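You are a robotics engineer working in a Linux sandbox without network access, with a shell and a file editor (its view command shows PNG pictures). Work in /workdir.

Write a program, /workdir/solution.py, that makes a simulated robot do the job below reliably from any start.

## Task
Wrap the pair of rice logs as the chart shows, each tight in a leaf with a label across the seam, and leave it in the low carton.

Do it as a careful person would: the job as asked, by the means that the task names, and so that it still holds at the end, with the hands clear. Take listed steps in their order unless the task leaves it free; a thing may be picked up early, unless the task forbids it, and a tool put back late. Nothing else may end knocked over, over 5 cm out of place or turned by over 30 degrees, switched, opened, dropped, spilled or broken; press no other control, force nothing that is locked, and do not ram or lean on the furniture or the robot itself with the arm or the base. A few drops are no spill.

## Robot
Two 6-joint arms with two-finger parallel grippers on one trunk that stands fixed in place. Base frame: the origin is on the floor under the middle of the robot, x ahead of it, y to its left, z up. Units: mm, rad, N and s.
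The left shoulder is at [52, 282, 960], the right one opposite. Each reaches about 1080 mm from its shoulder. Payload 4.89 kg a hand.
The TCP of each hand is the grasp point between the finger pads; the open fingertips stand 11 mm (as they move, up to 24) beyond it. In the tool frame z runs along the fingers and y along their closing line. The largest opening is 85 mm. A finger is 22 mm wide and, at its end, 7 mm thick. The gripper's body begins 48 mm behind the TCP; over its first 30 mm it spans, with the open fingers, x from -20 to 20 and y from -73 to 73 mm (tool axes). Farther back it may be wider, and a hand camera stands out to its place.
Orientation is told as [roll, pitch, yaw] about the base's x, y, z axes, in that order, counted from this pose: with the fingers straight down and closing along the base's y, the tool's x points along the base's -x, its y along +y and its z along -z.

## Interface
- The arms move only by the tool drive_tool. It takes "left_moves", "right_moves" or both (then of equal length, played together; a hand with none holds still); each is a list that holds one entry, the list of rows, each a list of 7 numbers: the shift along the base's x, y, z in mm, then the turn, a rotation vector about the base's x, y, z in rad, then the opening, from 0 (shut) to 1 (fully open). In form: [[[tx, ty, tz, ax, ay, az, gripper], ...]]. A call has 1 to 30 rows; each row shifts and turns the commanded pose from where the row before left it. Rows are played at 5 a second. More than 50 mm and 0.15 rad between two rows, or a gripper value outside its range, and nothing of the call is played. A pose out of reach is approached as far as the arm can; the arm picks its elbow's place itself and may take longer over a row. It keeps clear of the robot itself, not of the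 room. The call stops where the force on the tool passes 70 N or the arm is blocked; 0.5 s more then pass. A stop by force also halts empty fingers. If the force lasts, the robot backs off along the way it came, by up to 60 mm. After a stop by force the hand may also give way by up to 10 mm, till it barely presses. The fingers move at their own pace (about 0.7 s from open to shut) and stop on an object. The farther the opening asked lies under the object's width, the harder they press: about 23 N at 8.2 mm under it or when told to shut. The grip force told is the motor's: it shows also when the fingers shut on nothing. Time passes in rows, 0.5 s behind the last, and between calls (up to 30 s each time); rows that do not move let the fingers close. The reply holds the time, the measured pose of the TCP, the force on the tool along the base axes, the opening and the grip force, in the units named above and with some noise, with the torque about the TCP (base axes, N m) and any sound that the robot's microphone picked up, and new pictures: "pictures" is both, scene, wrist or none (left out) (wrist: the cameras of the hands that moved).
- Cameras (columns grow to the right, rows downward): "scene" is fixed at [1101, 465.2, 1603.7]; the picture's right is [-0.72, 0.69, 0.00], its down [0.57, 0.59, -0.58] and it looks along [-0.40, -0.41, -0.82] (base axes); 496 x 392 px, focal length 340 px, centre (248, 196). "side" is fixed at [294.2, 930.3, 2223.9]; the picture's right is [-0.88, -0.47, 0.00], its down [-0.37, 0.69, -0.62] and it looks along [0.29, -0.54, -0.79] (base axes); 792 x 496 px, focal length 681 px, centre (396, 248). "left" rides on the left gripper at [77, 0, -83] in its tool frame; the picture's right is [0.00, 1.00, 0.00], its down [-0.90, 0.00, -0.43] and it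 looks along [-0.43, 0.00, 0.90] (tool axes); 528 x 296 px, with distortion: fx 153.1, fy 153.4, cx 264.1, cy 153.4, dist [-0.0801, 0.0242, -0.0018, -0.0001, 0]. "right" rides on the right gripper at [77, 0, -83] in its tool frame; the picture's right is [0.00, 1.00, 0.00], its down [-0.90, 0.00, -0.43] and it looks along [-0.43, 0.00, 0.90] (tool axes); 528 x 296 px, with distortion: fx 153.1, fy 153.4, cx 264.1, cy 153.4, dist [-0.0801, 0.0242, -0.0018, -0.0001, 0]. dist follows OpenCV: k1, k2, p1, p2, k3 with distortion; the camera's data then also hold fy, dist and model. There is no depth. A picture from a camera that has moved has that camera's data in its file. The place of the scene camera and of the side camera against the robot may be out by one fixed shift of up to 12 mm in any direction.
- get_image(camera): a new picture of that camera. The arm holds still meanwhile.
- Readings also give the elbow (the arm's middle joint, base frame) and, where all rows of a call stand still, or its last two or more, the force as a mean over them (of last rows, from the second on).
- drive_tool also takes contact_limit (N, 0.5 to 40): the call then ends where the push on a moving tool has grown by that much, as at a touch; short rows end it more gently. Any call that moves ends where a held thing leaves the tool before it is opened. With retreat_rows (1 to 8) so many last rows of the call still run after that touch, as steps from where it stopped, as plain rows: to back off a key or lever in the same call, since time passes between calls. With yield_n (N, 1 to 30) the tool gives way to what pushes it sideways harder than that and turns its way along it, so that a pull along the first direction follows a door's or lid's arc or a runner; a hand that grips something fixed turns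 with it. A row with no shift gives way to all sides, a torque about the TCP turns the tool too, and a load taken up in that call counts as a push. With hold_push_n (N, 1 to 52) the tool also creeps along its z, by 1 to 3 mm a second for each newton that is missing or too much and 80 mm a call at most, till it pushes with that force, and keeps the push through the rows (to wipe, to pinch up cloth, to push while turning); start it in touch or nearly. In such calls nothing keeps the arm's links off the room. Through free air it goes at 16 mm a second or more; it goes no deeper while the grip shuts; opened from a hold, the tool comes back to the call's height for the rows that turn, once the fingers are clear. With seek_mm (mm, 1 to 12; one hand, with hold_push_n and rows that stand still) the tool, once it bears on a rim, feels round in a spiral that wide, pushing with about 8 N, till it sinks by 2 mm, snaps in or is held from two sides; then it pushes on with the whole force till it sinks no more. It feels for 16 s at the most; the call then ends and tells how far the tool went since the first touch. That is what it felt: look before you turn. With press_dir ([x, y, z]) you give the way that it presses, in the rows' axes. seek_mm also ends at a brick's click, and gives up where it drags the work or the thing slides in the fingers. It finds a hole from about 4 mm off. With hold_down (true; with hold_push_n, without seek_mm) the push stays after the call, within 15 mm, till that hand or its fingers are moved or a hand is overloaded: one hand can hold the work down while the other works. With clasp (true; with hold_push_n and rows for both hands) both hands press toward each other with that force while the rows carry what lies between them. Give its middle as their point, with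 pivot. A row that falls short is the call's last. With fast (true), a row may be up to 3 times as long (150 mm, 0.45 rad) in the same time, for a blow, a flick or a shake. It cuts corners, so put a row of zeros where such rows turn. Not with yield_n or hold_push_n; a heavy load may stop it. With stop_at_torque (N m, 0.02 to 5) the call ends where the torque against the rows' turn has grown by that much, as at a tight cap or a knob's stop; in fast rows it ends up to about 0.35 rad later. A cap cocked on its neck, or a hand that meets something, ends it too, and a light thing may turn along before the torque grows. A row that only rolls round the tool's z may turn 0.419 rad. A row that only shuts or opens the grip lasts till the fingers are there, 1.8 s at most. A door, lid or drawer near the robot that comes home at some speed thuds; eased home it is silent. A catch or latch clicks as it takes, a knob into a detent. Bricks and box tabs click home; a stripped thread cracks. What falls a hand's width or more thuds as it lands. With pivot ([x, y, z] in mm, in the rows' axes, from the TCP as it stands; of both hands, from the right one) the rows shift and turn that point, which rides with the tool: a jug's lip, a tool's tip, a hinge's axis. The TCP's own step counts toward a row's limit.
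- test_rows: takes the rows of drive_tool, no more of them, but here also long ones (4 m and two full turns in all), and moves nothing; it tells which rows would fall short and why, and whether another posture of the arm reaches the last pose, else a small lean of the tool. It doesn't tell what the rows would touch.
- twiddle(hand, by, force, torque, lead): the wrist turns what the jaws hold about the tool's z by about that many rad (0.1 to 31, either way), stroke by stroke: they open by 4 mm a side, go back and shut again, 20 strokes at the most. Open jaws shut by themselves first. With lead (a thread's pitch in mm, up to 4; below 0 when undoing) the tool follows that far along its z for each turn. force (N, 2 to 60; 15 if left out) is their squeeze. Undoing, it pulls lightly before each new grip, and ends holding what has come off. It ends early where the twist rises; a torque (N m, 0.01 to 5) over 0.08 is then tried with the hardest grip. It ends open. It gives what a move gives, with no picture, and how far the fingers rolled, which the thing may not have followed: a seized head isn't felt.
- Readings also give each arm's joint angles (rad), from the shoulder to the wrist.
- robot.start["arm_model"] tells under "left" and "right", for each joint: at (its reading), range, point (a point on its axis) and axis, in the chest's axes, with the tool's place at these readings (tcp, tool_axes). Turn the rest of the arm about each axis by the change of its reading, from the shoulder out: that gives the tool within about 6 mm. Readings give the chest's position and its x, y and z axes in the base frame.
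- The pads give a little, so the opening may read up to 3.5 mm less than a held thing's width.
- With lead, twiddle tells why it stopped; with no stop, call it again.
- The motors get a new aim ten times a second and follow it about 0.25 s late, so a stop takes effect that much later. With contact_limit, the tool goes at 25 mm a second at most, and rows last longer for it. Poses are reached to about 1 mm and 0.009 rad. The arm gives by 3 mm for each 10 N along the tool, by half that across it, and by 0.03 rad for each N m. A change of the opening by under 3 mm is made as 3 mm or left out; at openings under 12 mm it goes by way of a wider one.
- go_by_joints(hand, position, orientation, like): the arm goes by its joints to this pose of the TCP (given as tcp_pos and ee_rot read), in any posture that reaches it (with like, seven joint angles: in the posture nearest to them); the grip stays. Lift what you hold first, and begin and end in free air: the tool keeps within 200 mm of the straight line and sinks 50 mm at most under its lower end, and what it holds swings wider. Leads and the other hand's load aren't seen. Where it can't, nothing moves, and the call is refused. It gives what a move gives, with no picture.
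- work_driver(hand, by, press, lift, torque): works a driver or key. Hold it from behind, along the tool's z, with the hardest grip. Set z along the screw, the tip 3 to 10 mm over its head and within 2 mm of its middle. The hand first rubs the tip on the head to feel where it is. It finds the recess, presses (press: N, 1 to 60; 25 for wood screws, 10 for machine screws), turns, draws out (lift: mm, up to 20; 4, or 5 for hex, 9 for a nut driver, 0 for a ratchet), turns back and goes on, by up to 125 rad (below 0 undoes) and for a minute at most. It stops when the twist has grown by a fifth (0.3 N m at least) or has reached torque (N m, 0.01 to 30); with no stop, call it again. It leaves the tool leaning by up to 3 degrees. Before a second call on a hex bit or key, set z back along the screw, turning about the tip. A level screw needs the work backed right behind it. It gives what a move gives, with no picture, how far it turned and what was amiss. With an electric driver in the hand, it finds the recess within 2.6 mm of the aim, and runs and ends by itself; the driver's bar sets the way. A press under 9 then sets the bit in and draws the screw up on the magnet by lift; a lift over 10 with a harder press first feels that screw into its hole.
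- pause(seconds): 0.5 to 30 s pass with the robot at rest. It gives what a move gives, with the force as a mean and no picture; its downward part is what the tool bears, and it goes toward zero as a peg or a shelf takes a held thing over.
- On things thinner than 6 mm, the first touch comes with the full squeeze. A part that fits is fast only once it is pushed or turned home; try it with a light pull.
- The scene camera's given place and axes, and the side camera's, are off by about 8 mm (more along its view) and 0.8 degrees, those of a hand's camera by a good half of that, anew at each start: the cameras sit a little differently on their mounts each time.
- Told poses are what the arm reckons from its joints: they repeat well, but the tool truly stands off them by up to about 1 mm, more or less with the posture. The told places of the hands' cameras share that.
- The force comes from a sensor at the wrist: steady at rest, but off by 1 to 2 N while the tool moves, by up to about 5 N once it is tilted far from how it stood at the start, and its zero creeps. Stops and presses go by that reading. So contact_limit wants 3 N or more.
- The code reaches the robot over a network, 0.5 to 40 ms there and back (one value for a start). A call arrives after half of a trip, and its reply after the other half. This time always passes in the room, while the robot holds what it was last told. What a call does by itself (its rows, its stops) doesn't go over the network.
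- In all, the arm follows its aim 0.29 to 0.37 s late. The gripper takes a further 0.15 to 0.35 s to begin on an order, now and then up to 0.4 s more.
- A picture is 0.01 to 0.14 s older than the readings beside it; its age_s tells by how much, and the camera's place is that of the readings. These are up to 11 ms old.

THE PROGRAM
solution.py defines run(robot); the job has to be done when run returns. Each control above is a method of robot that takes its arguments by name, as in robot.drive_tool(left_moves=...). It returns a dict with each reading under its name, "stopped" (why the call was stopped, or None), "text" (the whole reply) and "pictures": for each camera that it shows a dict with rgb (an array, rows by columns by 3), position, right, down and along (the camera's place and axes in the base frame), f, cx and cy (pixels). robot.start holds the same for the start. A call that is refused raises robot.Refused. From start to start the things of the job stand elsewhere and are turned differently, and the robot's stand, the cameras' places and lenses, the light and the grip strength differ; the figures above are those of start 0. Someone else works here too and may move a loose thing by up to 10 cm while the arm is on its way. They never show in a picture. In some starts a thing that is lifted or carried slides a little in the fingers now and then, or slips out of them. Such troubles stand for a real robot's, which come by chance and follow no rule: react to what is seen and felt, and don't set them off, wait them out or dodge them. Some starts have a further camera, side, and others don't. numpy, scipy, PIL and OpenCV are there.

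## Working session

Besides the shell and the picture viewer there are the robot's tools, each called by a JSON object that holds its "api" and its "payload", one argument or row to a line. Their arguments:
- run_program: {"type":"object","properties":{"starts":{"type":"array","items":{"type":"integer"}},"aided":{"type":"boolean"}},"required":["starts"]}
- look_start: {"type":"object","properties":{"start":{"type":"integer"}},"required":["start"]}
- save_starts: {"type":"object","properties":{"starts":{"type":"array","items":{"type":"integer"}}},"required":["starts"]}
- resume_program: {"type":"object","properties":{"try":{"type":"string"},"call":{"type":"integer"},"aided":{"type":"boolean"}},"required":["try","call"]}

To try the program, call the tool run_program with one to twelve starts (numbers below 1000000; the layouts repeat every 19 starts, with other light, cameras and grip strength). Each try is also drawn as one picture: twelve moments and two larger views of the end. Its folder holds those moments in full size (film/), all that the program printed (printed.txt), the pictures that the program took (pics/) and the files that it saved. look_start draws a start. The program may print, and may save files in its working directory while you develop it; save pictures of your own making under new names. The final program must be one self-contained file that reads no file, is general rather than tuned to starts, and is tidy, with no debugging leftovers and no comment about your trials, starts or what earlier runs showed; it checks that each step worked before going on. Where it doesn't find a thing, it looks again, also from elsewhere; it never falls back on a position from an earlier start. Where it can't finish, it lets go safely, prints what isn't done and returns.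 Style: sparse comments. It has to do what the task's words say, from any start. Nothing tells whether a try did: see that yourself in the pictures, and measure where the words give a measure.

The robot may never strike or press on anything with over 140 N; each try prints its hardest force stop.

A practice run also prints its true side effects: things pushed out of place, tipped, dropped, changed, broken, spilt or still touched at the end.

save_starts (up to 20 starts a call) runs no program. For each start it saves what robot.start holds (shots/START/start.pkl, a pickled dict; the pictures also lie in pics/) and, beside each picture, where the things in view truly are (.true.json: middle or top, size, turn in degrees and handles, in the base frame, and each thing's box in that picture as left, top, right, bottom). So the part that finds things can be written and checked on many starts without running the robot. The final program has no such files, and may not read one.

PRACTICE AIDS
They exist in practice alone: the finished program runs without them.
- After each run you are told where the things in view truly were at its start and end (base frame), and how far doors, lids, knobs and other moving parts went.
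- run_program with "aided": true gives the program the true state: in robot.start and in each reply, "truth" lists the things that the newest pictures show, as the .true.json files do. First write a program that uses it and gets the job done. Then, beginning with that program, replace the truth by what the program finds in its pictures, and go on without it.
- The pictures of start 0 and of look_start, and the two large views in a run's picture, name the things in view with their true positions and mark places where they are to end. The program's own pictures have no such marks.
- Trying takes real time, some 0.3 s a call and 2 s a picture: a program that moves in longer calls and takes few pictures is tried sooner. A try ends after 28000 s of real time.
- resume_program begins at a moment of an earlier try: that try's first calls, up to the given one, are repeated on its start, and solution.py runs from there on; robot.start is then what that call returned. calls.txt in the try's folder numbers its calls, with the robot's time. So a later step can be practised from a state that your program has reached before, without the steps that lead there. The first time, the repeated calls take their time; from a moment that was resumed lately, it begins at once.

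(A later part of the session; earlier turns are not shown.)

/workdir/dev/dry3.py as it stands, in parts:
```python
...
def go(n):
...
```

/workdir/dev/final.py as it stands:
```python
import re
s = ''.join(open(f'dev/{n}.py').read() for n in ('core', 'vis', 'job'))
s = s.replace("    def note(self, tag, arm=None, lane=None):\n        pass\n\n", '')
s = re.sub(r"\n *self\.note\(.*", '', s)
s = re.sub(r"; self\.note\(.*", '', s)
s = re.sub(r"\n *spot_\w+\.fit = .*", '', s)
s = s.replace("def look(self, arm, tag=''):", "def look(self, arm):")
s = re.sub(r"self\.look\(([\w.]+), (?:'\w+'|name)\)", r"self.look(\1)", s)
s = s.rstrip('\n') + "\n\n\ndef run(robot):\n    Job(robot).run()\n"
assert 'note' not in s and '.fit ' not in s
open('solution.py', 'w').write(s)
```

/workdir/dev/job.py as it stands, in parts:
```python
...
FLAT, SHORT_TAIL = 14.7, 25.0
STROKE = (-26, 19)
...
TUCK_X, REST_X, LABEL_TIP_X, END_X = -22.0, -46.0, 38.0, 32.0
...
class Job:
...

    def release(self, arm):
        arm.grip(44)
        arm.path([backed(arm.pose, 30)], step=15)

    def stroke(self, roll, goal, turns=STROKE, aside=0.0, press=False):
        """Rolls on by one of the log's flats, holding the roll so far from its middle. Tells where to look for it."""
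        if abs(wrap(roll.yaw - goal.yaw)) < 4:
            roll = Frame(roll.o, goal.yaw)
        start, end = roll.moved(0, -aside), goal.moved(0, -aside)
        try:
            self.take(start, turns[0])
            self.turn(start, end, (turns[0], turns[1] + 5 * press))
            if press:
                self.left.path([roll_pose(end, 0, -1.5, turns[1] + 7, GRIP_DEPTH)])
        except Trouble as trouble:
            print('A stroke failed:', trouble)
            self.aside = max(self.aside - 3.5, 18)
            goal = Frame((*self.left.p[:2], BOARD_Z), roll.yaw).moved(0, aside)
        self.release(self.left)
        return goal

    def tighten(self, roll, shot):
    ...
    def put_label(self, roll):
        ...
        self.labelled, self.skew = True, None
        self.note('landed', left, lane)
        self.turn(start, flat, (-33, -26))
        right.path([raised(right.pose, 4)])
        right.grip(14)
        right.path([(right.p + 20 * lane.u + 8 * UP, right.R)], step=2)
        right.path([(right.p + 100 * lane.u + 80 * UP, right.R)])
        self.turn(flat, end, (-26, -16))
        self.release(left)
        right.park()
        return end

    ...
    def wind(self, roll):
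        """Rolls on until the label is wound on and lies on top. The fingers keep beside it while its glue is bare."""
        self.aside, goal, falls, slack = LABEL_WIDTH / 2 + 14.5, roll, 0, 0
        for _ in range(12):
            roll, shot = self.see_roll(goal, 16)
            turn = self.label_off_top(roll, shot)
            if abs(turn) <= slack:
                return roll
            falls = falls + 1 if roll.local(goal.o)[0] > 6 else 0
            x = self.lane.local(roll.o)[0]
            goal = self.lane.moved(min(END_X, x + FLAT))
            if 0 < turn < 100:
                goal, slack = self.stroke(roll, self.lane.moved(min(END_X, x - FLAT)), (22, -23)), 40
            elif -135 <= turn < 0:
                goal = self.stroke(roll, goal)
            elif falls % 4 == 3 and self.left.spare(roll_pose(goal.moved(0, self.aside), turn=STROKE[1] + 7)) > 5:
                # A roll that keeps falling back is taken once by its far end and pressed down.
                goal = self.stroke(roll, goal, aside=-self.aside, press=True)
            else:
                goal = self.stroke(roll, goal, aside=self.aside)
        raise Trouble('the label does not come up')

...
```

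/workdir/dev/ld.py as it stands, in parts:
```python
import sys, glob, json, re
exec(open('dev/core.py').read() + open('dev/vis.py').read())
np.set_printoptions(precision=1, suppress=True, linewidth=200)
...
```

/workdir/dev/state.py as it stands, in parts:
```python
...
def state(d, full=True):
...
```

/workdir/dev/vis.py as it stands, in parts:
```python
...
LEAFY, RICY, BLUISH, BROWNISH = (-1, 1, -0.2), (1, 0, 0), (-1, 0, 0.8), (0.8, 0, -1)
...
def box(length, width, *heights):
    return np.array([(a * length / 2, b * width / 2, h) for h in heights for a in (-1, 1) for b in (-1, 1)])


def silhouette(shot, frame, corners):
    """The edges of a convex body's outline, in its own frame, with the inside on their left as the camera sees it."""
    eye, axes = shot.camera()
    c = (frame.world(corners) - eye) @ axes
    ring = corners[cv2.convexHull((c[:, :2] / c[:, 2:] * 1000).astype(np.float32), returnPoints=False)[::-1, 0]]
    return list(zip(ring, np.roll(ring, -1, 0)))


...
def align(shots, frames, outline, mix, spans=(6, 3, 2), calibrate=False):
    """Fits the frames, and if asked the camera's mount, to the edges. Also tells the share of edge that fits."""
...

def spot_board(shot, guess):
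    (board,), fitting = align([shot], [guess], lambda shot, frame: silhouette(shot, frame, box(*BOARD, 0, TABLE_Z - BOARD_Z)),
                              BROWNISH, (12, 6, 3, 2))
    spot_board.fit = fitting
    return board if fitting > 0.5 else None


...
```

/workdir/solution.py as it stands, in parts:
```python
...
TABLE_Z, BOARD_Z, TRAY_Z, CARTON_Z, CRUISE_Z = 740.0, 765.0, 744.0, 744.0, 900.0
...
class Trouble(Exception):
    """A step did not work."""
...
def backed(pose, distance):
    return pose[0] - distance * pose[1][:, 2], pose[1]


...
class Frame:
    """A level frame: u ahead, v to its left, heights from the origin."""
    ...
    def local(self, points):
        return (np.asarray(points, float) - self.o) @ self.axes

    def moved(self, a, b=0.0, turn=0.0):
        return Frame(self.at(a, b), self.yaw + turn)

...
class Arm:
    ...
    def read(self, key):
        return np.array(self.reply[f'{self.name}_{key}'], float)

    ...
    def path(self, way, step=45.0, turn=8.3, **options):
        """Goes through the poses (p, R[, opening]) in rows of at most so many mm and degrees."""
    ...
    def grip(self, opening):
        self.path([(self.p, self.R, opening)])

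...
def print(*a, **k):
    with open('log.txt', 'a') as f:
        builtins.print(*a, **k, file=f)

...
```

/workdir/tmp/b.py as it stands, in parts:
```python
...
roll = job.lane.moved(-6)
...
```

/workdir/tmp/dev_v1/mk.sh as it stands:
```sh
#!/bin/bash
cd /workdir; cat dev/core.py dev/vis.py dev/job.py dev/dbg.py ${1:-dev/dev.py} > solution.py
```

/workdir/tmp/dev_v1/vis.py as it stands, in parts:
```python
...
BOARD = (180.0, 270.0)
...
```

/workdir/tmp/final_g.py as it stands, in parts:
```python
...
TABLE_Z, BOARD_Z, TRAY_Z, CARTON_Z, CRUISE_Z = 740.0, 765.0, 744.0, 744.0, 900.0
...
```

```bash
cd /workdir && python3 - <<'E'
p='dev/job.py'
s=open(p).read()
def rep(old,new,n=1):
    global s
    assert s.count(old)==n,(old,s.count(old))
    s=s.replace(old,new)
rep('''    def release(self, arm):
        arm.grip(44)
        arm.path([backed(arm.pose, 30)], step=15)

    def stroke(self, roll, goal, turns=STROKE, aside=0.0, press=False):
''','''    def release(self, nudge=0.0):
        """Lets the roll go. With a nudge, the rear finger stays on it and pushes it on by so many mm."""
        arm = self.left
        if nudge:
            arm.path([(arm.p + 4 * self.lane.u, arm.R, 44)])
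            arm.path([(arm.p + nudge * self.lane.u, arm.R)], step=2)
        else:
            arm.grip(44)
        arm.path([backed(arm.pose, 30)], step=15)

    def stroke(self, roll, goal, turns=STROKE, aside=0.0, press=False, nudge=0.0):
''')
rep('''            goal = Frame((*self.left.p[:2], BOARD_Z), roll.yaw).moved(0, aside)
        self.release(self.left)
        return goal
''','''            goal, nudge = Frame((*self.left.p[:2], BOARD_Z), roll.yaw).moved(0, aside), 0
        self.release(nudge)
        return goal
''')
rep("        self.release(left)\n","        self.release()\n")
a=s.index("            x = self.lane.local(roll.o)[0]\n"); b=s.index("        raise Trouble('the label does not come up')")
s=s[:a]+'''            back, bare = 0 < turn < 100, not -135 <= turn < 100
            goal = self.lane.moved(min(END_X, self.lane.local(roll.o)[0] + (-FLAT if back else FLAT)))
            if back:
                goal, slack = self.stroke(roll, goal, (22, -23)), 40
            else:
                goal = self.stroke(roll, goal, aside=self.aside * bare, nudge=min(falls + 2, 6) if falls else 0)
'''+s[b:]
open(p,'w').write(s)
E
sed -n '/def take(self/,/def tighten/p;/def label_off_top/,/# The carton/p' dev/job.py; grep -n "release(" dev/*.py; python3 dev/final.py && cp solution.py tmp/final_h.py && python3 dev/dry3.py 1 3 8 17 2>&1 | tail; awk 'length>125' solution.py
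```

```text
    def take(self, roll, turn):
        arm, pose = self.left, roll_pose(roll, 0, 0, turn, GRIP_DEPTH)
        arm.travel(backed(pose, 36), over=None, opening=53 if self.missed else 46)
        self.missed = True
        arm.feel(pose, 7, 2.5)
        arm.clamp(self.squeeze); self.note('take', arm)
        if arm.measured()[0][2] > pose[0][2] + 3:
            raise Trouble('a finger stands on the roll')
        self.missed = False
        # Grippers differ in strength, and in a weak grip the roll does not turn along.
        if arm.read('gripper_force') < 9:
            self.squeeze = max(self.squeeze - 0.8, 30.9)

    def turn(self, start, end, turns):
        """Turns the held roll between two angles while it goes from one frame to the other."""
        count = int(max(abs(turns[1] - turns[0]) / 7, start.distance(end) / 6)) + 1
        self.left.path([roll_pose(start.toward(end, t), 0, 0, np.interp(t, (0, 1), turns), GRIP_DEPTH)
                        for t in np.linspace(0, 1, count + 1)[1:]])

    def release(self, nudge=0.0):
        """Lets the roll go. With a nudge, the rear finger stays on it and pushes it on by so many mm."""
        arm = self.left
        if nudge:
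            arm.path([(arm.p + 4 * self.lane.u, arm.R, 44)])
            arm.path([(arm.p + nudge * self.lane.u, arm.R)], step=2)
        else:
            arm.grip(44)
        arm.path([backed(arm.pose, 30)], step=15)

    def stroke(self, roll, goal, turns=STROKE, aside=0.0, press=False, nudge=0.0):
        """Rolls on by one of the log's flats, holding the roll so far from its middle. Tells where to look for it."""
        if abs(wrap(roll.yaw - goal.yaw)) < 4:
            roll = Frame(roll.o, goal.yaw)
        start, end = roll.moved(0, -aside), goal.moved(0, -aside)
        try:
            self.take(start, turns[0])
            self.turn(start, end, (turns[0], turns[1] + 5 * press))
            if press:
                self.left.path([roll_pose(end, 0, -1.5, turns[1] + 7, GRIP_DEPTH)])
        except Trouble as trouble:
            print('A stroke failed:', trouble)
            self.aside = max(self.aside - 3.5, 18)
            goal, nudge = Frame((*self.left.p[:2], BOARD_Z), roll.yaw).moved(0, aside), 0
        self.release(nudge)
        return goal

    def tighten(self, roll, shot):
    def label_off_top(self, roll, shot):
        """How far the label has gone past the top; 0 if it lies there. Its ends then show only from ahead and behind."""
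        turn = label_turn(shot, roll)
        if abs(turn) >= 25:
            return turn
        for view, low, high in ((40, -60, -14), (-20, 35, 75)):
            self.left.travel(self.left.reachable(*watch_pose(roll, view)), over=None)
            turn = label_turn(self.look(self.left, 'ends'), roll); self.note('from %d: %d' % (view, turn))
            if low < turn < high:
                return turn
        return 0

    def wind(self, roll):
        """Rolls on until the label is wound on and lies on top. The fingers keep beside it while its glue is bare."""
        self.aside, goal, falls, slack = LABEL_WIDTH / 2 + 14.5, roll, 0, 0
        for _ in range(12):
            roll, shot = self.see_roll(goal, 16)
            turn = self.label_off_top(roll, shot)
            if abs(turn) <= slack:
                return roll
            falls = falls + 1 if roll.local(goal.o)[0] > 6 else 0
            back, bare = 0 < turn < 100, not -135 <= turn < 100
            goal = self.lane.moved(min(END_X, self.lane.local(roll.o)[0] + (-FLAT if back else FLAT)))
            if back:
                goal, slack = self.stroke(roll, goal, (22, -23)), 40
            else:
                goal = self.stroke(roll, goal, aside=self.aside * bare, nudge=min(falls + 2, 6) if falls else 0)
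        raise Trouble('the label does not come up')

    # The carton
dev/job.py:392:    def release(self, nudge=0.0):
dev/job.py:416:        self.release(nudge)
dev/job.py:484:        self.release()
    ~~~~~~~^^
  File "<string>", line 1316, in run
  File "<string>", line 1303, in make_roll
  File "<string>", line 1280, in wrap_log
  File "<string>", line 1033, in roll_up
  File "<string>", line 857, in see_roll
  File "<string>", line 784, in find
  File "<string>", line 855, in spot
  File "<string>", line 848, in roll_near
TypeError: go.<locals>.<lambda>() got an unexpected keyword argument 'least'
    (board,), fitting = align([shot], [guess], lambda shot, frame: silhouette(shot, frame, box(*BOARD, 0, TABLE_Z - BOARD_Z)),
```

```bash
cd /workdir && grep -n "spot_roll" dev/dry3.py | cut -c1-220; python3 - <<'E'
p='dev/vis.py'
s=open(p).read()
old="""    (board,), fitting = align([shot], [guess], lambda shot, frame: silhouette(shot, frame, box(*BOARD, 0, TABLE_Z - BOARD_Z)),
                              BROWNISH, (12, 6, 3, 2))
"""
new="""    (board,), fitting = align([shot], [guess], board_outline, BROWNISH, (12, 6, 3, 2))
"""
assert old in s
s=s.replace(old,new).replace("def spot_board(shot, guess):","""def board_outline(shot, frame):
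    return silhouette(shot, frame, box(*BOARD, 0, TABLE_Z - BOARD_Z))


def spot_board(shot, guess):""")
open(p,'w').write(s)
E
```

```text
61:              spot_blue=lambda s: holder, spot_holder=sh, spot_roll=lambda s, g, *a: g, spot_board=sb, supported=lambda s, b, t: t, spot_label=lambda s, g: g, arch_of=lambda *a: 1,
```

```bash
cd /workdir && sed -i 's/spot_roll=lambda s, g, \*a: g/spot_roll=lambda s, g, *a, **k: g/' dev/dry3.py && python3 dev/final.py && cp solution.py tmp/final_h.py && python3 dev/dry3.py $(seq 0 18) 2>&1 | cut -c1-170 | paste - - | cut -c1-220; python3 - <<'E'
exec(open('dev/state.py').read())
arms, st = state('runs/095_start450')
print(st['board'].o, st['board'].yaw, st['carton'].o)
E
```

```text
0 t413 238 (17, 'right', ['travel', 'carry', 'pack']) (154, 'right', ['grip', 'put_label', 'make_roll']) 	     Both rolls are wrapped, labelled and in the carton.;
1 t425 244 (0, 'left', ['lay_log', 'make_bed', 'roll_up']) (154, 'right', ['grip', 'put_label', 'make_roll']) 	     Both rolls are wrapped, labelled and in the carton.;
2 t421 241 (0, 'right', ['travel', 'put_label', 'make_roll']) (153, 'right', ['grip', 'put_label', 'make_roll']) 	     Both rolls are wrapped, labelled and in the carton.;
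3 t402 234 (0, 'left', ['travel', 'find', 'take_stock']) (154, 'right', ['grip', 'put_label', 'make_roll']) 	     Both rolls are wrapped, labelled and in the carton.;
4 t422 241 (1, 'right', ['travel', 'put_label', 'make_roll']) (154, 'left', ['turn', 'put_label', 'make_roll']) 	     Both rolls are wrapped, labelled and in the carton.;
5 t428 243 (2, 'left', ['travel', 'label_off_top', 'wind']) (154, 'right', ['grip', 'put_label', 'make_roll']) 	     Both rolls are wrapped, labelled and in the carton.;
6 t426 241 (0, 'right', ['fetch_label', 'put_label', 'make_roll']) (154, 'right', ['grip', 'put_label', 'make_roll']) 	     Both rolls are wrapped, labelled and in the carton.;
7 t416 240 (0, 'right', ['travel', 'find', 'carry']) (154, 'right', ['grip', 'put_label', 'make_roll']) 	     Both rolls are wrapped, labelled and in the carton.;
8 t415 238 (0, 'left', ['lift_fold', 'roll_up', 'wrap_log']) (154, 'left', ['turn', 'put_label', 'make_roll']) 	     Both rolls are wrapped, labelled and in the carton.;
9 t404 234 (13, 'right', ['travel', 'find', 'survey']) (154, 'right', ['grip', 'put_label', 'make_roll']) 	     Both rolls are wrapped, labelled and in the carton.;
10 t403 234 (0, 'left', ['travel', 'find', 'inspect']) (154, 'right', ['grip', 'put_label', 'make_roll']) 	     Both rolls are wrapped, labelled and in the carton.;
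11 t411 238 (0, 'right', ['fetch_label', 'put_label', 'make_roll']) (154, 'right', ['grip', 'put_label', 'make_roll']) 	     Both rolls are wrapped, labelled and in the carton.;
12 t429 243 (1, 'left', ['travel', 'label_off_top', 'wind']) (154, 'right', ['grip', 'put_label', 'make_roll']) 	     Both rolls are wrapped, labelled and in the carton.;
13 t429 243 (0, 'right', ['fetch_label', 'put_label', 'make_roll']) (154, 'right', ['grip', 'put_label', 'make_roll']) 	     Both rolls are wrapped, labelled and in the carton.;
14 t415 240 (0, 'left', ['lift_fold', 'roll_up', 'wrap_log']) (154, 'right', ['grip', 'put_label', 'make_roll']) 	     Both rolls are wrapped, labelled and in the carton.;
15 t404 235 (6, 'right', ['grip', 'put_label', 'make_roll']) (154, 'right', ['grip', 'put_label', 'make_roll']) 	     Both rolls are wrapped, labelled and in the carton.;
16 t427 243 (5, 'left', ['lay_log', 'make_bed', 'roll_up']) (154, 'left', ['turn', 'put_label', 'make_roll']) 	     Both rolls are wrapped, labelled and in the carton.;
17 t417 240 (0, 'right', ['fetch_label', 'put_label', 'make_roll']) (154, 'right', ['grip', 'put_label', 'make_roll']) 	     Both rolls are wrapped, labelled and in the carton.;
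18 t412 239 (14, 'left', ['lift_fold', 'roll_up', 'wrap_log']) (154, 'right', ['grip', 'put_label', 'make_roll']) 	     Both rolls are wrapped, labelled and in the carton.;
[812.1  -6.1 765. ] 3.9664473314774704 [ 807.6 -330.8  740. ]
```

{"api": "run_program", "payload": {
  "starts": [455,456,457,458,459,460,461,462,463,464,465,467]
}}

```text
start 455: the program ran to its end; ended at 529 s after 300 calls; force stops 0; side effects: none; picture: runs/101_start455/film.png
truly, at the start (base frame, mm): low carton top [756.0, -277.0, 744.0], turned -128.0 degrees; long banana leaf middle [796.0, 114.0, 765.0], its own corners [[879.0, 147.0, 765.0], [714.0, 150.0, 765.0], [713.0, 80.0, 765.0], [878.0, 77.0, 765.0]], 100% lying open; long banana leaf middle [795.0, -6.0, 765.0], its own corners [[878.0, 27.0, 765.0], [713.0, 30.0, 765.0], [712.0, -40.0, 765.0], [877.0, -43.0, 765.0]], 100% lying open; sticky rice log middle [808.0, 342.0, 760.0], turned 3.0 degrees; sticky rice log middle [878.0, 345.0, 760.0], turned 3.0 degrees; sticky label middle [922.0, -238.0, 834.0], its own corners [[903.0, -252.0, 858.0], [930.0, -260.0, 858.0], [941.0, -225.0, 809.0], [915.0, -216.0, 809.0]], 70% lying open; sticky label middle [974.0, -255.0, 834.0], its own corners [[955.0, -268.0, 858.0], [981.0, -277.0, 858.0], [993.0, -242.0, 809.0], [966.0, -233.0, 809.0]], 71% lying open; low carton middle [756.0, -277.0, 760.0], turned -128.0 degrees; small blue tray middle [843.0, 344.0, 745.0], turned -87.0 degrees; wrapping board middle [823.0, 53.0, 752.0], turned -91.0 degrees
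truly, at the end (base frame, mm): low carton top [756.0, -277.0, 744.0], turned -128.0 degrees; long banana leaf middle [736.0, -302.0, 763.0], its own corners [[763.0, -327.0, 784.0], [758.0, -325.0, 745.0], [702.0, -283.0, 746.0], [709.0, -281.0, 782.0]], 27% lying open; long banana leaf middle [770.0, -260.0, 762.0], its own corners [[795.0, -287.0, 781.0], [796.0, -282.0, 745.0], [740.0, -239.0, 745.0], [741.0, -243.0, 781.0]], 27% lying open; sticky rice log middle [736.0, -297.0, 761.0], turned -129.0 degrees; sticky rice log middle [771.0, -255.0, 762.0], turned -127.0 degrees; sticky label middle [737.0, -298.0, 773.0], its own corners [[760.0, -293.0, 760.0], [738.0, -275.0, 760.0], [714.0, -303.0, 762.0], [736.0, -321.0, 761.0]], 72% lying open; sticky label middle [771.0, -258.0, 772.0], its own corners [[795.0, -250.0, 764.0], [773.0, -233.0, 764.0], [750.0, -262.0, 758.0], [771.0, -280.0, 757.0]], 71% lying open; low carton middle [756.0, -277.0, 760.0], turned -128.0 degrees; small blue tray middle [842.0, 344.0, 745.0], turned -87.0 degrees
Trying again: the fold is slack, or the log has turned in it
Both rolls are wrapped, labelled and in the carton.

start 456: the program ran to its end; ended at 1081 s after 771 calls; force stops 0; side effects: none; picture: runs/101_start456/film.png
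truly, at the start (base frame, mm): low carton top [732.0, -216.0, 744.0], turned -65.0 degrees; long banana leaf middle [794.0, 118.0, 765.0], its own corners [[879.0, 146.0, 765.0], [714.0, 159.0, 765.0], [709.0, 89.0, 765.0], [874.0, 77.0, 765.0]], 100% lying open; long banana leaf middle [785.0, -2.0, 765.0], its own corners [[870.0, 27.0, 765.0], [705.0, 39.0, 765.0], [700.0, -30.0, 765.0], [865.0, -43.0, 765.0]], 100% lying open; sticky rice log middle [785.0, 368.0, 760.0], turned 2.0 degrees; sticky rice log middle [855.0, 371.0, 760.0], turned 2.0 degrees; sticky label middle [892.0, -253.0, 834.0], its own corners [[871.0, -263.0, 858.0], [896.0, -276.0, 858.0], [913.0, -243.0, 809.0], [888.0, -230.0, 809.0]], 73% lying open; sticky label middle [941.0, -277.0, 834.0], its own corners [[920.0, -288.0, 858.0], [945.0, -300.0, 858.0], [961.0, -267.0, 809.0], [936.0, -254.0, 809.0]], 70% lying open; low carton middle [732.0, -216.0, 760.0], turned -65.0 degrees; small blue tray middle [820.0, 370.0, 745.0], turned -88.0 degrees; wrapping board middle [817.0, 56.0, 752.0], turned -94.0 degrees; label holder middle [947.0, -204.0, 791.0], turned -27.0 degrees
truly, at the end (base frame, mm): low carton top [732.0, -216.0, 744.0], turned -65.0 degrees; long banana leaf middle [749.0, -250.0, 760.0], its own corners [[790.0, -246.0, 775.0], [774.0, -230.0, 745.0], [712.0, -260.0, 745.0], [725.0, -272.0, 778.0]], 27% lying open; long banana leaf middle [830.0, 119.0, 781.0], its own corners [[871.0, 145.0, 765.0], [879.0, 145.0, 790.0], [864.0, 77.0, 785.0], [856.0, 77.0, 766.0]], 50% lying open; sticky rice log middle [745.0, -248.0, 762.0], turned -67.0 degrees; sticky rice log middle [824.0, 117.0, 782.0], turned -8.0 degrees; sticky label middle [749.0, -251.0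, 772.0], its own corners [[755.0, -225.0, 771.0], [730.0, -236.0, 768.0], [739.0, -268.0, 754.0], [765.0, -256.0, 752.0]], 69% lying open; sticky label middle [941.0, -277.0, 834.0], its own corners [[920.0, -288.0, 858.0], [945.0, -300.0, 858.0], [961.0, -267.0, 809.0], [936.0, -254.0, 809.0]], 70% lying open; small blue tray middle [820.0, 370.0, 745.0], turned -88.0 degrees; low carton middle [732.0, -216.0, 760.0], turned -65.0 degrees
sed its grip
A stroke failed: the left hand missed its grip
A stroke failed: the left hand missed its grip
A stroke failed: the left hand missed its grip
A stroke failed: the left hand missed its grip
A stroke failed: the left hand missed its grip
A stroke failed: the left hand missed its grip
A stroke failed: the left hand missed its grip
Trying again: the roll does not turn
A stroke failed: the left hand missed its grip
A stroke failed: the left hand missed its grip
A stroke failed: the left hand missed its grip
A stroke failed: the left hand missed its grip
A stroke failed: the left hand missed its grip
A stroke failed: the left hand missed its grip
A stroke failed: the left hand missed its grip
A stroke failed: the left hand missed its grip
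Trying again: the roll does not turn
A stroke failed: the left hand missed its grip
A stroke failed: the left hand missed its grip
A stroke failed: the left hand missed its grip
A stroke failed: the left hand missed its grip
A stroke failed: the left hand missed its grip
A stroke failed: the left hand missed its grip
A stroke failed: the left hand missed its grip
A stroke failed: the left hand missed its grip
Trying again: the roll does not turn
A stroke failed: the left hand missed its grip
A stroke failed: the left hand missed its grip
A stroke failed: the left hand missed its grip
A stroke failed: the left hand missed its grip
A stroke failed: the left hand missed its grip
A stroke failed: the left hand missed its grip
A stroke failed: the left hand missed its grip
A stroke failed: the left hand missed its grip
Trying again: the roll does not turn
A stroke failed: the left hand missed its grip
A stroke failed: the left hand missed its grip
A stroke failed: the left hand missed its grip
A stroke failed: the left hand missed its grip
A stroke failed: the left hand missed its grip
A stroke failed: the left hand missed its grip
A stroke failed: the left hand missed its grip
A stroke failed: the left hand missed its grip
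Trying again: the roll does not turn
A stroke failed: the left hand missed its grip
A stroke failed: the left hand missed its grip
A stroke failed: the left hand missed its grip
A stroke failed: the left hand missed its grip
A stroke failed: the left hand missed its grip
A stroke failed: the left hand missed its grip
A stroke failed: the left hand missed its grip
A stroke failed: the left hand missed its grip
Not done: 1 of the two rolls not wrapped, labelled and packed, since the roll does not turn.

start 457: the program ran to its end; ended at 580 s after 338 calls; force stops 0; side effects: none; picture: runs/101_start457/film.png
truly, at the start (base frame, mm): low carton top [727.0, -326.0, 744.0], turned -90.0 degrees; long banana leaf middle [846.0, -6.0, 765.0], its own corners [[932.0, 20.0, 765.0], [768.0, 38.0, 765.0], [760.0, -31.0, 765.0], [924.0, -49.0, 765.0]], 100% lying open; long banana leaf middle [833.0, -125.0, 765.0], its own corners [[919.0, -99.0, 765.0], [755.0, -81.0, 765.0], [747.0, -151.0, 765.0], [911.0, -169.0, 765.0]], 100% lying open; sticky rice log middle [768.0, 198.0, 760.0], turned -8.0 degrees; sticky rice log middle [837.0, 188.0, 760.0], turned -8.0 degrees; sticky label middle [908.0, -400.0, 834.0], its own corners [[887.0, -411.0, 858.0], [913.0, -423.0, 858.0], [929.0, -390.0, 809.0], [903.0, -378.0, 809.0]], 70% lying open; sticky label middle [957.0, -423.0, 834.0], its own corners [[936.0, -434.0, 858.0], [962.0, -446.0, 858.0], [977.0, -412.0, 809.0], [952.0, -401.0, 809.0]], 69% lying open; low carton middle [727.0, -326.0, 760.0], turned -90.0 degrees; small blue tray middle [803.0, 193.0, 745.0], turned -98.0 degrees
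truly, at the end (base frame, mm): low carton top [727.0, -326.0, 744.0], turned -90.0 degrees; long banana leaf middle [728.0, -357.0, 760.0], its own corners [[766.0, -369.0, 775.0], [760.0, -347.0, 745.0], [691.0, -352.0, 745.0], [696.0, -370.0, 775.0]], 26% lying open; long banana leaf middle [726.0, -301.0, 764.0], its own corners [[763.0, -291.0, 782.0], [759.0, -311.0, 749.0], [689.0, -313.0, 751.0], [694.0, -291.0, 781.0]], 26% lying open; sticky rice log middle [727.0, -353.0, 761.0], turned -90.0 degrees; sticky rice log middle [726.0, -298.0, 762.0], turned -86.0 degrees; sticky label middle [727.0, -359.0, 770.0], its own corners [[741.0, -335.0, 771.0], [713.0, -337.0, 771.0], [713.0, -371.0, 750.0], [741.0, -370.0, 750.0]], 61% lying open; sticky label middle [725.0, -294.0, 771.0], its own corners [[739.0, -279.0, 754.0], [711.0, -280.0, 753.0], [711.0, -316.0, 767.0], [739.0, -316.0, 767.0]], 69% lying open; low carton middle [727.0, -326.0, 760.0], turned -90.0 degrees; small blue tray middle [803.0, 194.0, 745.0], turned -98.0 degrees; label holder middle [962.0, -350.0, 791.0], turned -25.0 degrees
Trying again: the fold is slack, or the log has turned in it
Both rolls are wrapped, labelled and in the carton.

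start 458: the program ran to its end; ended at 594 s after 350 calls; force stops 0; side effects: none; picture: runs/101_start458/film.png
truly, at the start (base frame, mm): low carton top [735.0, -309.0, 744.0], turned -106.0 degrees; long banana leaf middle [815.0, 48.0, 765.0], its own corners [[898.0, 83.0, 765.0], [733.0, 82.0, 765.0], [733.0, 13.0, 765.0], [898.0, 13.0, 765.0]], 100% lying open; long banana leaf middle [816.0, -72.0, 765.0], its own corners [[898.0, -37.0, 765.0], [733.0, -37.0, 765.0], [733.0, -107.0, 765.0], [898.0, -107.0, 765.0]], 100% lying open; sticky rice log middle [812.0, 266.0, 760.0], turned -18.0 degrees; sticky rice log middle [878.0, 244.0, 760.0], turned -18.0 degrees; sticky label middle [990.0, -290.0, 834.0], its own corners [[974.0, -307.0, 858.0], [1002.0, -309.0, 858.0], [1005.0, -272.0, 809.0], [977.0, -270.0, 809.0]], 71% lying open; sticky label middle [1044.0, -293.0, 834.0], its own corners [[1028.0, -311.0, 858.0], [1056.0, -313.0, 858.0], [1059.0, -276.0, 809.0], [1031.0, -274.0, 809.0]], 71% lying open; low carton middle [735.0, -309.0, 760.0], turned -106.0 degrees; small blue tray middle [845.0, 255.0, 745.0], turned -108.0 degrees
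truly, at the end (base frame, mm): low carton top [735.0, -307.0, 744.0], turned -107.0 degrees; long banana leaf middle [724.0, -338.0, 762.0], its own corners [[761.0, -352.0, 781.0], [753.0, -351.0, 745.0], [685.0, -334.0, 747.0], [695.0, -329.0, 781.0]], 29% lying open; long banana leaf middle [740.0, -283.0, 763.0], its own corners [[779.0, -296.0, 780.0], [765.0, -300.0, 746.0], [697.0, -285.0, 752.0], [713.0, -273.0, 783.0]], 26% lying open; sticky rice log middle [724.0, -333.0, 761.0], turned -106.0 degrees; sticky rice log middle [740.0, -279.0, 761.0], turned -105.0 degrees; sticky label middle [723.0, -333.0, 772.0], its own corners [[743.0, -319.0, 761.0], [716.0, -311.0, 761.0], [703.0, -349.0, 761.0], [730.0, -356.0, 760.0]], 74% lying open; sticky label middle [741.0, -275.0, 771.0], its own corners [[760.0, -266.0, 753.0], [733.0, -260.0, 752.0], [721.0, -291.0, 770.0], [747.0, -300.0, 768.0]], 67% lying open; low carton middle [735.0, -307.0, 760.0], turned -107.0 degrees; small blue tray middle [845.0, 255.0, 745.0], turned -108.0 degrees
Trying again: stopped in row 7 (left hand): the force on the tool changed by as much as was asked; the commanded pose now lies on the row's line, as far along as the tool got
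Trying again: the fold is slack, or the log has turned in it
Both rolls are wrapped, labelled and in the carton.

start 459: the program ran to its end; ended at 501 s after 283 calls; force stops 0; side effects: none; picture: runs/101_start459/film.png
truly, at the start (base frame, mm): low carton top [723.0, -159.0, 744.0], turned -96.0 degrees; long banana leaf middle [810.0, 235.0, 765.0], its own corners [[897.0, 252.0, 765.0], [736.0, 286.0, 765.0], [722.0, 218.0, 765.0], [883.0, 184.0, 765.0]], 100% lying open; long banana leaf middle [785.0, 118.0, 765.0], its own corners [[873.0, 135.0, 765.0], [711.0, 169.0, 765.0], [697.0, 100.0, 765.0], [858.0, 66.0, 765.0]], 100% lying open; sticky rice log middle [831.0, 481.0, 760.0], turned -24.0 degrees; sticky rice log middle [895.0, 453.0, 760.0], turned -24.0 degrees; sticky label middle [938.0, -150.0, 834.0], its own corners [[922.0, -167.0, 858.0], [950.0, -170.0, 858.0], [954.0, -133.0, 809.0], [926.0, -130.0, 809.0]], 69% lying open; sticky label middle [992.0, -156.0, 834.0], its own corners [[976.0, -173.0, 858.0], [1003.0, -176.0, 858.0], [1008.0, -139.0, 809.0], [980.0, -136.0, 809.0]], 69% lying open; small blue tray middle [863.0, 467.0, 745.0], turned -114.0 degrees; wrapping board middle [824.0, 171.0, 752.0], turned -102.0 degrees; low carton middle [723.0, -159.0, 760.0], turned -96.0 degrees
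truly, at the end (base frame, mm): low carton top [723.0, -159.0, 744.0], turned -96.0 degrees; long banana leaf middle [719.0, -191.0, 762.0], its own corners [[755.0, -198.0, 783.0], [752.0, -198.0, 745.0], [683.0, -192.0, 745.0], [685.0, -191.0, 782.0]], 26% lying open; long banana leaf middle [723.0, -148.0, 761.0], its own corners [[758.0, -168.0, 774.0], [756.0, -147.0, 745.0], [687.0, -140.0, 744.0], [689.0, -159.0, 776.0]], 26% lying open; sticky rice log middle [718.0, -186.0, 761.0], turned -95.0 degrees; sticky rice log middle [724.0, -144.0, 762.0], turned -96.0 degrees; sticky label middle [718.0, -187.0, 773.0], its own corners [[734.0, -169.0, 762.0], [706.0, -167.0, 762.0], [702.0, -204.0, 760.0], [730.0, -207.0, 760.0]], 71% lying open; sticky label middle [723.0, -149.0, 772.0], its own corners [[740.0, -129.0, 769.0], [712.0, -125.0, 768.0], [706.0, -160.0, 754.0], [734.0, -163.0, 753.0]], 67% lying open; small blue tray middle [863.0, 467.0, 745.0], turned -114.0 degrees; low carton middle [723.0, -159.0, 760.0], turned -96.0 degrees; wrapping board middle [824.0, 171.0, 752.0], turned -102.0 degrees
Both rolls are wrapped, labelled and in the carton.

start 460: the program ran to its end; ended at 547 s after 311 calls; force stops 0; side effects: none; picture: runs/101_start460/film.png
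truly, at the start (base frame, mm): low carton top [740.0, -290.0, 744.0], turned -78.0 degrees; long banana leaf middle [806.0, 42.0, 765.0], its own corners [[893.0, 63.0, 765.0], [731.0, 91.0, 765.0], [719.0, 22.0, 765.0], [882.0, -6.0, 765.0]], 100% lying open; long banana leaf middle [786.0, -76.0, 765.0], its own corners [[873.0, -55.0, 765.0], [711.0, -28.0, 765.0], [699.0, -97.0, 765.0], [862.0, -124.0, 765.0]], 100% lying open; sticky rice log middle [825.0, 235.0, 760.0], turned 5.0 degrees; sticky rice log middle [895.0, 241.0, 760.0], turned 5.0 degrees; sticky label middle [939.0, -348.0, 834.0], its own corners [[924.0, -366.0, 858.0], [952.0, -367.0, 858.0], [955.0, -330.0, 809.0], [927.0, -328.0, 809.0]], 70% lying open; sticky label middle [993.0, -351.0, 834.0], its own corners [[978.0, -369.0, 858.0], [1006.0, -371.0, 858.0], [1008.0, -334.0, 809.0], [980.0, -332.0, 809.0]], 70% lying open; low carton middle [740.0, -290.0, 760.0], turned -78.0 degrees; label holder middle [971.0, -281.0, 791.0], turned -4.0 degrees
truly, at the end (base frame, mm): low carton top [740.0, -290.0, 744.0], turned -78.0 degrees; long banana leaf middle [747.0, -320.0, 762.0], its own corners [[785.0, -313.0, 781.0], [779.0, -316.0, 745.0], [711.0, -333.0, 745.0], [716.0, -325.0, 782.0]], 27% lying open; long banana leaf middle [732.0, -268.0, 763.0], its own corners [[768.0, -261.0, 783.0], [763.0, -263.0, 745.0], [696.0, -282.0, 745.0], [700.0, -276.0, 781.0]], 27% lying open; sticky rice log middle [745.0, -316.0, 761.0], turned -79.0 degrees; sticky rice log middle [732.0, -264.0, 762.0], turned -77.0 degrees; sticky label middle [745.0, -318.0, 772.0], its own corners [[756.0, -295.0, 764.0], [729.0, -301.0, 762.0], [734.0, -338.0, 758.0], [762.0, -332.0, 757.0]],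 69% lying open; sticky label middle [730.0, -265.0, 773.0], its own corners [[739.0, -243.0, 763.0], [712.0, -249.0, 763.0], [721.0, -286.0, 759.0], [748.0, -279.0, 760.0]], 71% lying open; low carton middle [740.0, -290.0, 760.0], turned -78.0 degrees; small blue tray middle [860.0, 238.0, 745.0], turned -85.0 degrees
Trying again: the fold is slack, or the log has turned in it
Both rolls are wrapped, labelled and in the carton.

start 461: the program ran to its end; ended at 509 s after 294 calls; force stops 0; side effects: none; picture: runs/101_start461/film.png
truly, at the start (base frame, mm): low carton top [744.0, -313.0, 744.0], turned -70.0 degrees; long banana leaf middle [830.0, 77.0, 765.0], its own corners [[914.0, 106.0, 765.0], [750.0, 118.0, 765.0], [745.0, 48.0, 765.0], [909.0, 36.0, 765.0]], 100% lying open; long banana leaf middle [821.0, -43.0, 765.0], its own corners [[906.0, -14.0, 765.0], [741.0, -2.0, 765.0], [736.0, -72.0, 765.0], [901.0, -84.0, 765.0]], 100% lying open; sticky rice log middle [801.0, 337.0, 760.0], turned -34.0 degrees; sticky rice log middle [859.0, 298.0, 760.0], turned -34.0 degrees; sticky label middle [889.0, -353.0, 834.0], its own corners [[870.0, -367.0, 858.0], [896.0, -376.0, 858.0], [908.0, -340.0, 809.0], [882.0, -331.0, 809.0]], 71% lying open; sticky label middle [940.0, -370.0, 834.0], its own corners [[921.0, -384.0, 858.0], [947.0, -393.0, 858.0], [959.0, -358.0, 809.0], [933.0, -349.0, 809.0]], 71% lying open; low carton middle [744.0, -313.0, 760.0], turned -70.0 degrees; label holder middle [936.0, -297.0, 791.0], turned -19.0 degrees; small blue tray middle [830.0, 317.0, 745.0], turned -124.0 degrees; wrapping board middle [853.0, 15.0, 752.0], turned -94.0 degrees
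truly, at the end (base frame, mm): low carton top [744.0, -313.0, 744.0], turned -70.0 degrees; long banana leaf middle [755.0, -343.0, 762.0], its own corners [[793.0, -333.0, 780.0], [785.0, -336.0, 745.0], [721.0, -365.0, 746.0], [728.0, -357.0, 784.0]], 28% lying open; long banana leaf middle [734.0, -292.0, 763.0], its own corners [[767.0, -277.0, 783.0], [768.0, -287.0, 746.0], [703.0, -311.0, 747.0], [701.0, -300.0, 783.0]], 26% lying open; sticky rice log middle [752.0, -340.0, 761.0], turned -70.0 degrees; sticky rice log middle [733.0, -288.0, 761.0], turned -71.0 degrees; sticky label middle [753.0, -341.0, 773.0], its own corners [[760.0, -317.0, 762.0], [734.0, -327.0, 761.0], [745.0, -363.0, 762.0], [771.0, -353.0, 760.0]], 72% lying open; sticky label middle [732.0, -286.0, 772.0], its own corners [[739.0, -266.0, 756.0], [713.0, -276.0, 756.0], [726.0, -311.0, 765.0], [752.0, -301.0, 765.0]], 70% lying open; low carton middle [744.0, -313.0, 760.0], turned -70.0 degrees; small blue tray middle [830.0, 317.0, 745.0], turned -124.0 degrees; label holder middle [936.0, -297.0, 791.0], turned -19.0 degrees
Both rolls are wrapped, labelled and in the carton.

start 462: the program ran to its end; ended at 550 s after 300 calls; force stops 0; side effects: none; picture: runs/101_start462/film.png
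truly, at the start (base frame, mm): low carton top [799.0, -318.0, 744.0], turned -72.0 degrees; long banana leaf middle [813.0, 70.0, 765.0], its own corners [[899.0, 96.0, 765.0], [735.0, 114.0, 765.0], [727.0, 44.0, 765.0], [891.0, 26.0, 765.0]], 100% lying open; long banana leaf middle [800.0, -49.0, 765.0], its own corners [[886.0, -24.0, 765.0], [722.0, -5.0, 765.0], [714.0, -75.0, 765.0], [878.0, -93.0, 765.0]], 100% lying open; sticky rice log middle [736.0, 302.0, 760.0], turned 10.0 degrees; sticky rice log middle [805.0, 315.0, 760.0], turned 10.0 degrees; sticky label middle [1008.0, -241.0, 834.0], its own corners [[987.0, -252.0, 858.0], [1012.0, -264.0, 858.0], [1029.0, -230.0, 809.0], [1003.0, -218.0, 809.0]], 72% lying open; sticky label middle [1057.0, -264.0, 834.0], its own corners [[1036.0, -275.0, 858.0], [1061.0, -288.0, 858.0], [1077.0, -254.0, 809.0], [1052.0, -242.0, 809.0]], 71% lying open; low carton middle [799.0, -318.0, 760.0], turned -72.0 degrees
truly, at the end (base frame, mm): low carton top [799.0, -318.0, 744.0], turned -72.0 degrees; long banana leaf middle [807.0, -349.0, 762.0], its own corners [[846.0, -337.0, 781.0], [839.0, -346.0, 746.0], [774.0, -371.0, 746.0], [779.0, -355.0, 781.0]], 28% lying open; long banana leaf middle [792.0, -297.0, 762.0], its own corners [[829.0, -286.0, 781.0], [824.0, -290.0, 745.0], [759.0, -318.0, 745.0], [762.0, -305.0, 781.0]], 26% lying open; sticky rice log middle [806.0, -345.0, 761.0], turned -73.0 degrees; sticky rice log middle [786.0, -294.0, 761.0], turned -71.0 degrees; sticky label middle [805.0, -347.0, 772.0], its own corners [[813.0, -323.0, 763.0], [786.0, -332.0, 761.0], [796.0, -368.0, 760.0], [823.0, -359.0, 759.0]], 74% lying open; sticky label middle [791.0, -298.0, 771.0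], its own corners [[798.0, -273.0, 769.0], [771.0, -282.0, 768.0], [782.0, -314.0, 752.0], [808.0, -305.0, 752.0]], 64% lying open; small blue tray middle [770.0, 308.0, 745.0], turned -80.0 degrees; low carton middle [799.0, -318.0, 760.0], turned -72.0 degrees
Trying again: stopped in row 2 (left hand): the force on the tool changed by as much as was asked; the commanded pose now lies on the row's line, as far along as the tool got
Both rolls are wrapped, labelled and in the carton.

start 463: the program ran to its end; ended at 514 s after 295 calls; force stops 0; side effects: none; picture: runs/101_start463/film.png
truly, at the start (base frame, mm): low carton top [764.0, -217.0, 744.0], turned -103.0 degrees; long banana leaf middle [805.0, 191.0, 765.0], its own corners [[892.0, 215.0, 765.0], [728.0, 237.0, 765.0], [719.0, 167.0, 765.0], [883.0, 146.0, 765.0]], 100% lying open; long banana leaf middle [790.0, 72.0, 765.0], its own corners [[876.0, 96.0, 765.0], [713.0, 118.0, 765.0], [703.0, 48.0, 765.0], [867.0, 27.0, 765.0]], 100% lying open; sticky rice log middle [735.0, 380.0, 760.0], turned 18.0 degrees; sticky rice log middle [802.0, 402.0, 760.0], turned 18.0 degrees; sticky label middle [891.0, -197.0, 834.0], its own corners [[868.0, -202.0, 858.0], [888.0, -221.0, 858.0], [913.0, -193.0, 809.0], [893.0, -174.0, 809.0]], 71% lying open; sticky label middle [931.0, -234.0, 834.0], its own corners [[908.0, -238.0, 858.0], [928.0, -257.0, 858.0], [953.0, -229.0, 809.0], [933.0, -211.0, 809.0]], 73% lying open; low carton middle [764.0, -217.0, 760.0], turned -103.0 degrees; small blue tray middle [769.0, 391.0, 745.0], turned -72.0 degrees; wrapping board middle [825.0, 128.0, 752.0], turned -97.0 degrees; label holder middle [957.0, -165.0, 791.0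], turned -42.0 degrees
truly, at the end (base frame, mm): low carton top [764.0, -217.0, 744.0], turned -103.0 degrees; long banana leaf middle [757.0, -246.0, 762.0], its own corners [[794.0, -259.0, 781.0], [787.0, -256.0, 745.0], [719.0, -242.0, 745.0], [728.0, -238.0, 783.0]], 26% lying open; long banana leaf middle [769.0, -193.0, 764.0], its own corners [[807.0, -192.0, 782.0], [798.0, -211.0, 750.0], [729.0, -197.0, 751.0], [740.0, -175.0, 780.0]], 26% lying open; sticky rice log middle [756.0, -241.0, 761.0], turned -104.0 degrees; sticky rice log middle [762.0, -188.0, 761.0], turned -138.0 degrees; sticky label middle [758.0, -244.0, 772.0], its own corners [[778.0, -228.0, 766.0], [751.0, -220.0, 764.0], [739.0, -255.0, 757.0], [766.0, -262.0, 756.0]], 68% lying open; sticky label middle [769.0, -186.0, 771.0], its own corners [[787.0, -176.0, 754.0], [760.0, -170.0, 753.0], [750.0, -204.0, 768.0], [777.0, -210.0, 767.0]], 67% lying open; small blue tray middle [769.0, 391.0, 745.0], turned -72.0 degrees; low carton middle [764.0, -217.0, 760.0], turned -103.0 degrees; wrapping board middle [825.0, 128.0, 752.0], turned -97.0 degrees
Both rolls are wrapped, labelled and in the carton.

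start 464: the program ran to its end; ended at 547 s after 314 calls; force stops 0; side effects: none; picture: runs/101_start464/film.png
truly, at the start (base frame, mm): low carton top [773.0, -292.0, 744.0], turned -54.0 degrees; long banana leaf middle [814.0, 79.0, 765.0], its own corners [[902.0, 97.0, 765.0], [740.0, 129.0, 765.0], [727.0, 60.0, 765.0], [889.0, 29.0, 765.0]], 100% lying open; long banana leaf middle [792.0, -39.0, 765.0], its own corners [[879.0, -20.0, 765.0], [717.0, 11.0, 765.0], [704.0, -58.0, 765.0], [866.0, -89.0, 765.0]], 100% lying open; sticky rice log middle [793.0, 325.0, 760.0], turned -21.0 degrees; sticky rice log middle [858.0, 301.0, 760.0], turned -21.0 degrees; sticky label middle [1023.0, -250.0, 834.0], its own corners [[1001.0, -260.0, 858.0], [1026.0, -273.0, 858.0], [1044.0, -240.0, 809.0], [1019.0, -227.0, 809.0]], 71% lying open; sticky label middle [1070.0, -275.0, 834.0], its own corners [[1049.0, -285.0, 858.0], [1074.0, -298.0, 858.0], [1091.0, -265.0, 809.0], [1067.0, -252.0, 809.0]], 74% lying open; low carton middle [773.0, -292.0, 760.0], turned -54.0 degrees; small blue tray middle [825.0, 313.0, 745.0], turned -111.0 degrees; wrapping board middle [830.0, 15.0, 752.0], turned -101.0 degrees
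truly, at the end (base frame, mm): low carton top [773.0, -292.0, 744.0], turned -54.0 degrees; long banana leaf middle [792.0, -317.0, 761.0], its own corners [[827.0, -301.0, 779.0], [821.0, -300.0, 745.0], [764.0, -340.0, 745.0], [770.0, -340.0, 781.0]], 27% lying open; long banana leaf middle [760.0, -274.0, 762.0], its own corners [[791.0, -253.0, 779.0], [789.0, -255.0, 745.0], [734.0, -298.0, 745.0], [736.0, -296.0, 783.0]], 26% lying open; sticky rice log middle [788.0, -315.0, 761.0], turned -54.0 degrees; sticky rice log middle [757.0, -270.0, 761.0], turned -53.0 degrees; sticky label middle [790.0, -316.0, 772.0], its own corners [[790.0, -291.0, 765.0], [767.0, -307.0, 764.0], [787.0, -338.0, 757.0], [810.0, -322.0, 756.0]], 72% lying open; sticky label middle [758.0, -271.0, 772.0], its own corners [[757.0, -247.0, 761.0], [735.0, -265.0, 761.0], [757.0, -295.0, 761.0], [779.0, -278.0, 759.0]], 71% lying open; low carton middle [773.0, -292.0, 760.0], turned -54.0 degrees; small blue tray middle [826.0, 313.0, 745.0], turned -111.0 degrees
Trying again: the fold is slack, or the log has turned in it
Both rolls are wrapped, labelled and in the carton.

start 465: the program ran to its end; ended at 550 s after 317 calls; force stops 0; side effects: none; picture: runs/101_start465/film.png
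truly, at the start (base frame, mm): low carton top [753.0, -65.0, 744.0], turned -101.0 degrees; long banana leaf middle [848.0, 261.0, 765.0], its own corners [[935.0, 280.0, 765.0], [773.0, 310.0, 765.0], [760.0, 242.0, 765.0], [922.0, 211.0, 765.0]], 100% lying open; long banana leaf middle [825.0, 143.0, 765.0], its own corners [[913.0, 162.0, 765.0], [751.0, 192.0, 765.0], [738.0, 124.0, 765.0], [900.0, 93.0, 765.0]], 100% lying open; sticky rice log middle [745.0, 469.0, 760.0], turned -14.0 degrees; sticky rice log middle [813.0, 452.0, 760.0], turned -14.0 degrees; sticky label middle [903.0, -121.0, 834.0], its own corners [[881.0, -130.0, 858.0], [906.0, -144.0, 858.0], [924.0, -112.0, 809.0], [900.0, -98.0, 809.0]], 71% lying open; sticky label middle [950.0, -148.0, 834.0], its own corners [[928.0, -157.0, 858.0], [952.0, -171.0, 858.0], [971.0, -139.0, 809.0], [947.0, -125.0, 809.0]], 71% lying open; low carton middle [753.0, -65.0, 760.0], turned -101.0 degrees; small blue tray middle [779.0, 460.0, 745.0], turned -104.0 degrees; label holder middle [961.0, -75.0, 791.0], turned -30.0 degrees; wrapping board middle [864.0, 197.0, 752.0], turned -101.0 degrees
truly, at the end (base frame, mm): low carton top [753.0, -65.0, 744.0], turned -101.0 degrees; long banana leaf middle [744.0, -98.0, 761.0], its own corners [[778.0, -122.0, 772.0], [777.0, -99.0, 745.0], [708.0, -87.0, 744.0], [710.0, -107.0, 773.0]], 27% lying open; long banana leaf middle [758.0, -41.0, 763.0], its own corners [[793.0, -51.0, 782.0], [789.0, -54.0, 745.0], [720.0, -41.0, 746.0], [725.0, -36.0, 783.0]], 26% lying open; sticky rice log middle [743.0, -93.0, 762.0], turned -100.0 degrees; sticky rice log middle [756.0, -36.0, 761.0], turned -102.0 degrees; sticky label middle [744.0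, -100.0, 772.0], its own corners [[763.0, -80.0, 773.0], [736.0, -75.0, 772.0], [728.0, -108.0, 752.0], [755.0, -113.0, 753.0]], 67% lying open; sticky label middle [757.0, -37.0, 772.0], its own corners [[774.0, -21.0, 759.0], [747.0, -16.0, 760.0], [739.0, -52.0, 762.0], [766.0, -58.0, 761.0]], 71% lying open; small blue tray middle [780.0, 460.0, 745.0], turned -104.0 degrees; wrapping board middle [864.0, 197.0, 752.0], turned -101.0 degrees
Trying again: the fold is slack, or the log has turned in it
Both rolls are wrapped, labelled and in the carton.

start 467: the program ran to its end; ended at 533 s after 296 calls; force stops 0; side effects: none; picture: runs/101_start467/film.png
truly, at the start (base frame, mm): low carton top [787.0, -222.0, 744.0], turned -104.0 degrees; long banana leaf middle [810.0, 190.0, 765.0], its own corners [[899.0, 206.0, 765.0], [738.0, 242.0, 765.0], [722.0, 174.0, 765.0], [883.0, 137.0, 765.0]], 100% lying open; long banana leaf middle [784.0, 73.0, 765.0], its own corners [[872.0, 89.0, 765.0], [711.0, 125.0, 765.0], [696.0, 57.0, 765.0], [856.0, 20.0, 765.0]], 100% lying open; sticky rice log middle [747.0, 407.0, 760.0], turned -12.0 degrees; sticky rice log middle [816.0, 392.0, 760.0], turned -12.0 degrees; sticky label middle [962.0, -195.0, 834.0], its own corners [[942.0, -208.0, 858.0], [968.0, -218.0, 858.0], [982.0, -184.0, 809.0], [957.0, -173.0, 809.0]], 71% lying open; sticky label middle [1012.0, -216.0, 834.0], its own corners [[992.0, -229.0, 858.0], [1018.0, -239.0, 858.0], [1032.0, -205.0, 809.0], [1006.0, -194.0, 809.0]], 71% lying open; wrapping board middle [824.0, 125.0, 752.0], turned -103.0 degrees; small blue tray middle [782.0, 400.0, 745.0], turned -102.0 degrees; low carton middle [787.0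, -222.0, 760.0], turned -104.0 degrees
truly, at the end (base frame, mm): low carton top [787.0, -222.0, 744.0], turned -104.0 degrees; long banana leaf middle [778.0, -253.0, 763.0], its own corners [[812.0, -267.0, 784.0], [809.0, -267.0, 746.0], [741.0, -251.0, 746.0], [745.0, -247.0, 783.0]], 27% lying open; long banana leaf middle [792.0, -199.0, 762.0], its own corners [[825.0, -216.0, 783.0], [824.0, -211.0, 745.0], [756.0, -193.0, 745.0], [758.0, -195.0, 782.0]], 27% lying open; sticky rice log middle [777.0, -248.0, 761.0], turned -104.0 degrees; sticky rice log middle [791.0, -194.0, 761.0], turned -105.0 degrees; sticky label middle [780.0, -247.0, 774.0], its own corners [[797.0, -234.0, 759.0], [770.0, -227.0, 759.0], [761.0, -263.0, 766.0], [788.0, -271.0, 765.0]], 71% lying open; sticky label middle [792.0, -197.0, 773.0], its own corners [[812.0, -181.0, 765.0], [785.0, -174.0, 764.0], [773.0, -209.0, 759.0], [801.0, -216.0, 759.0]], 71% lying open; small blue tray middle [782.0, 399.0, 745.0], turned -102.0 degrees; low carton middle [787.0, -222.0, 760.0], turned -104.0 degrees; wrapping board middle [824.0, 125.0, 752.0], turned -103.0 degrees
Both rolls are wrapped, labelled and in the carton.
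```

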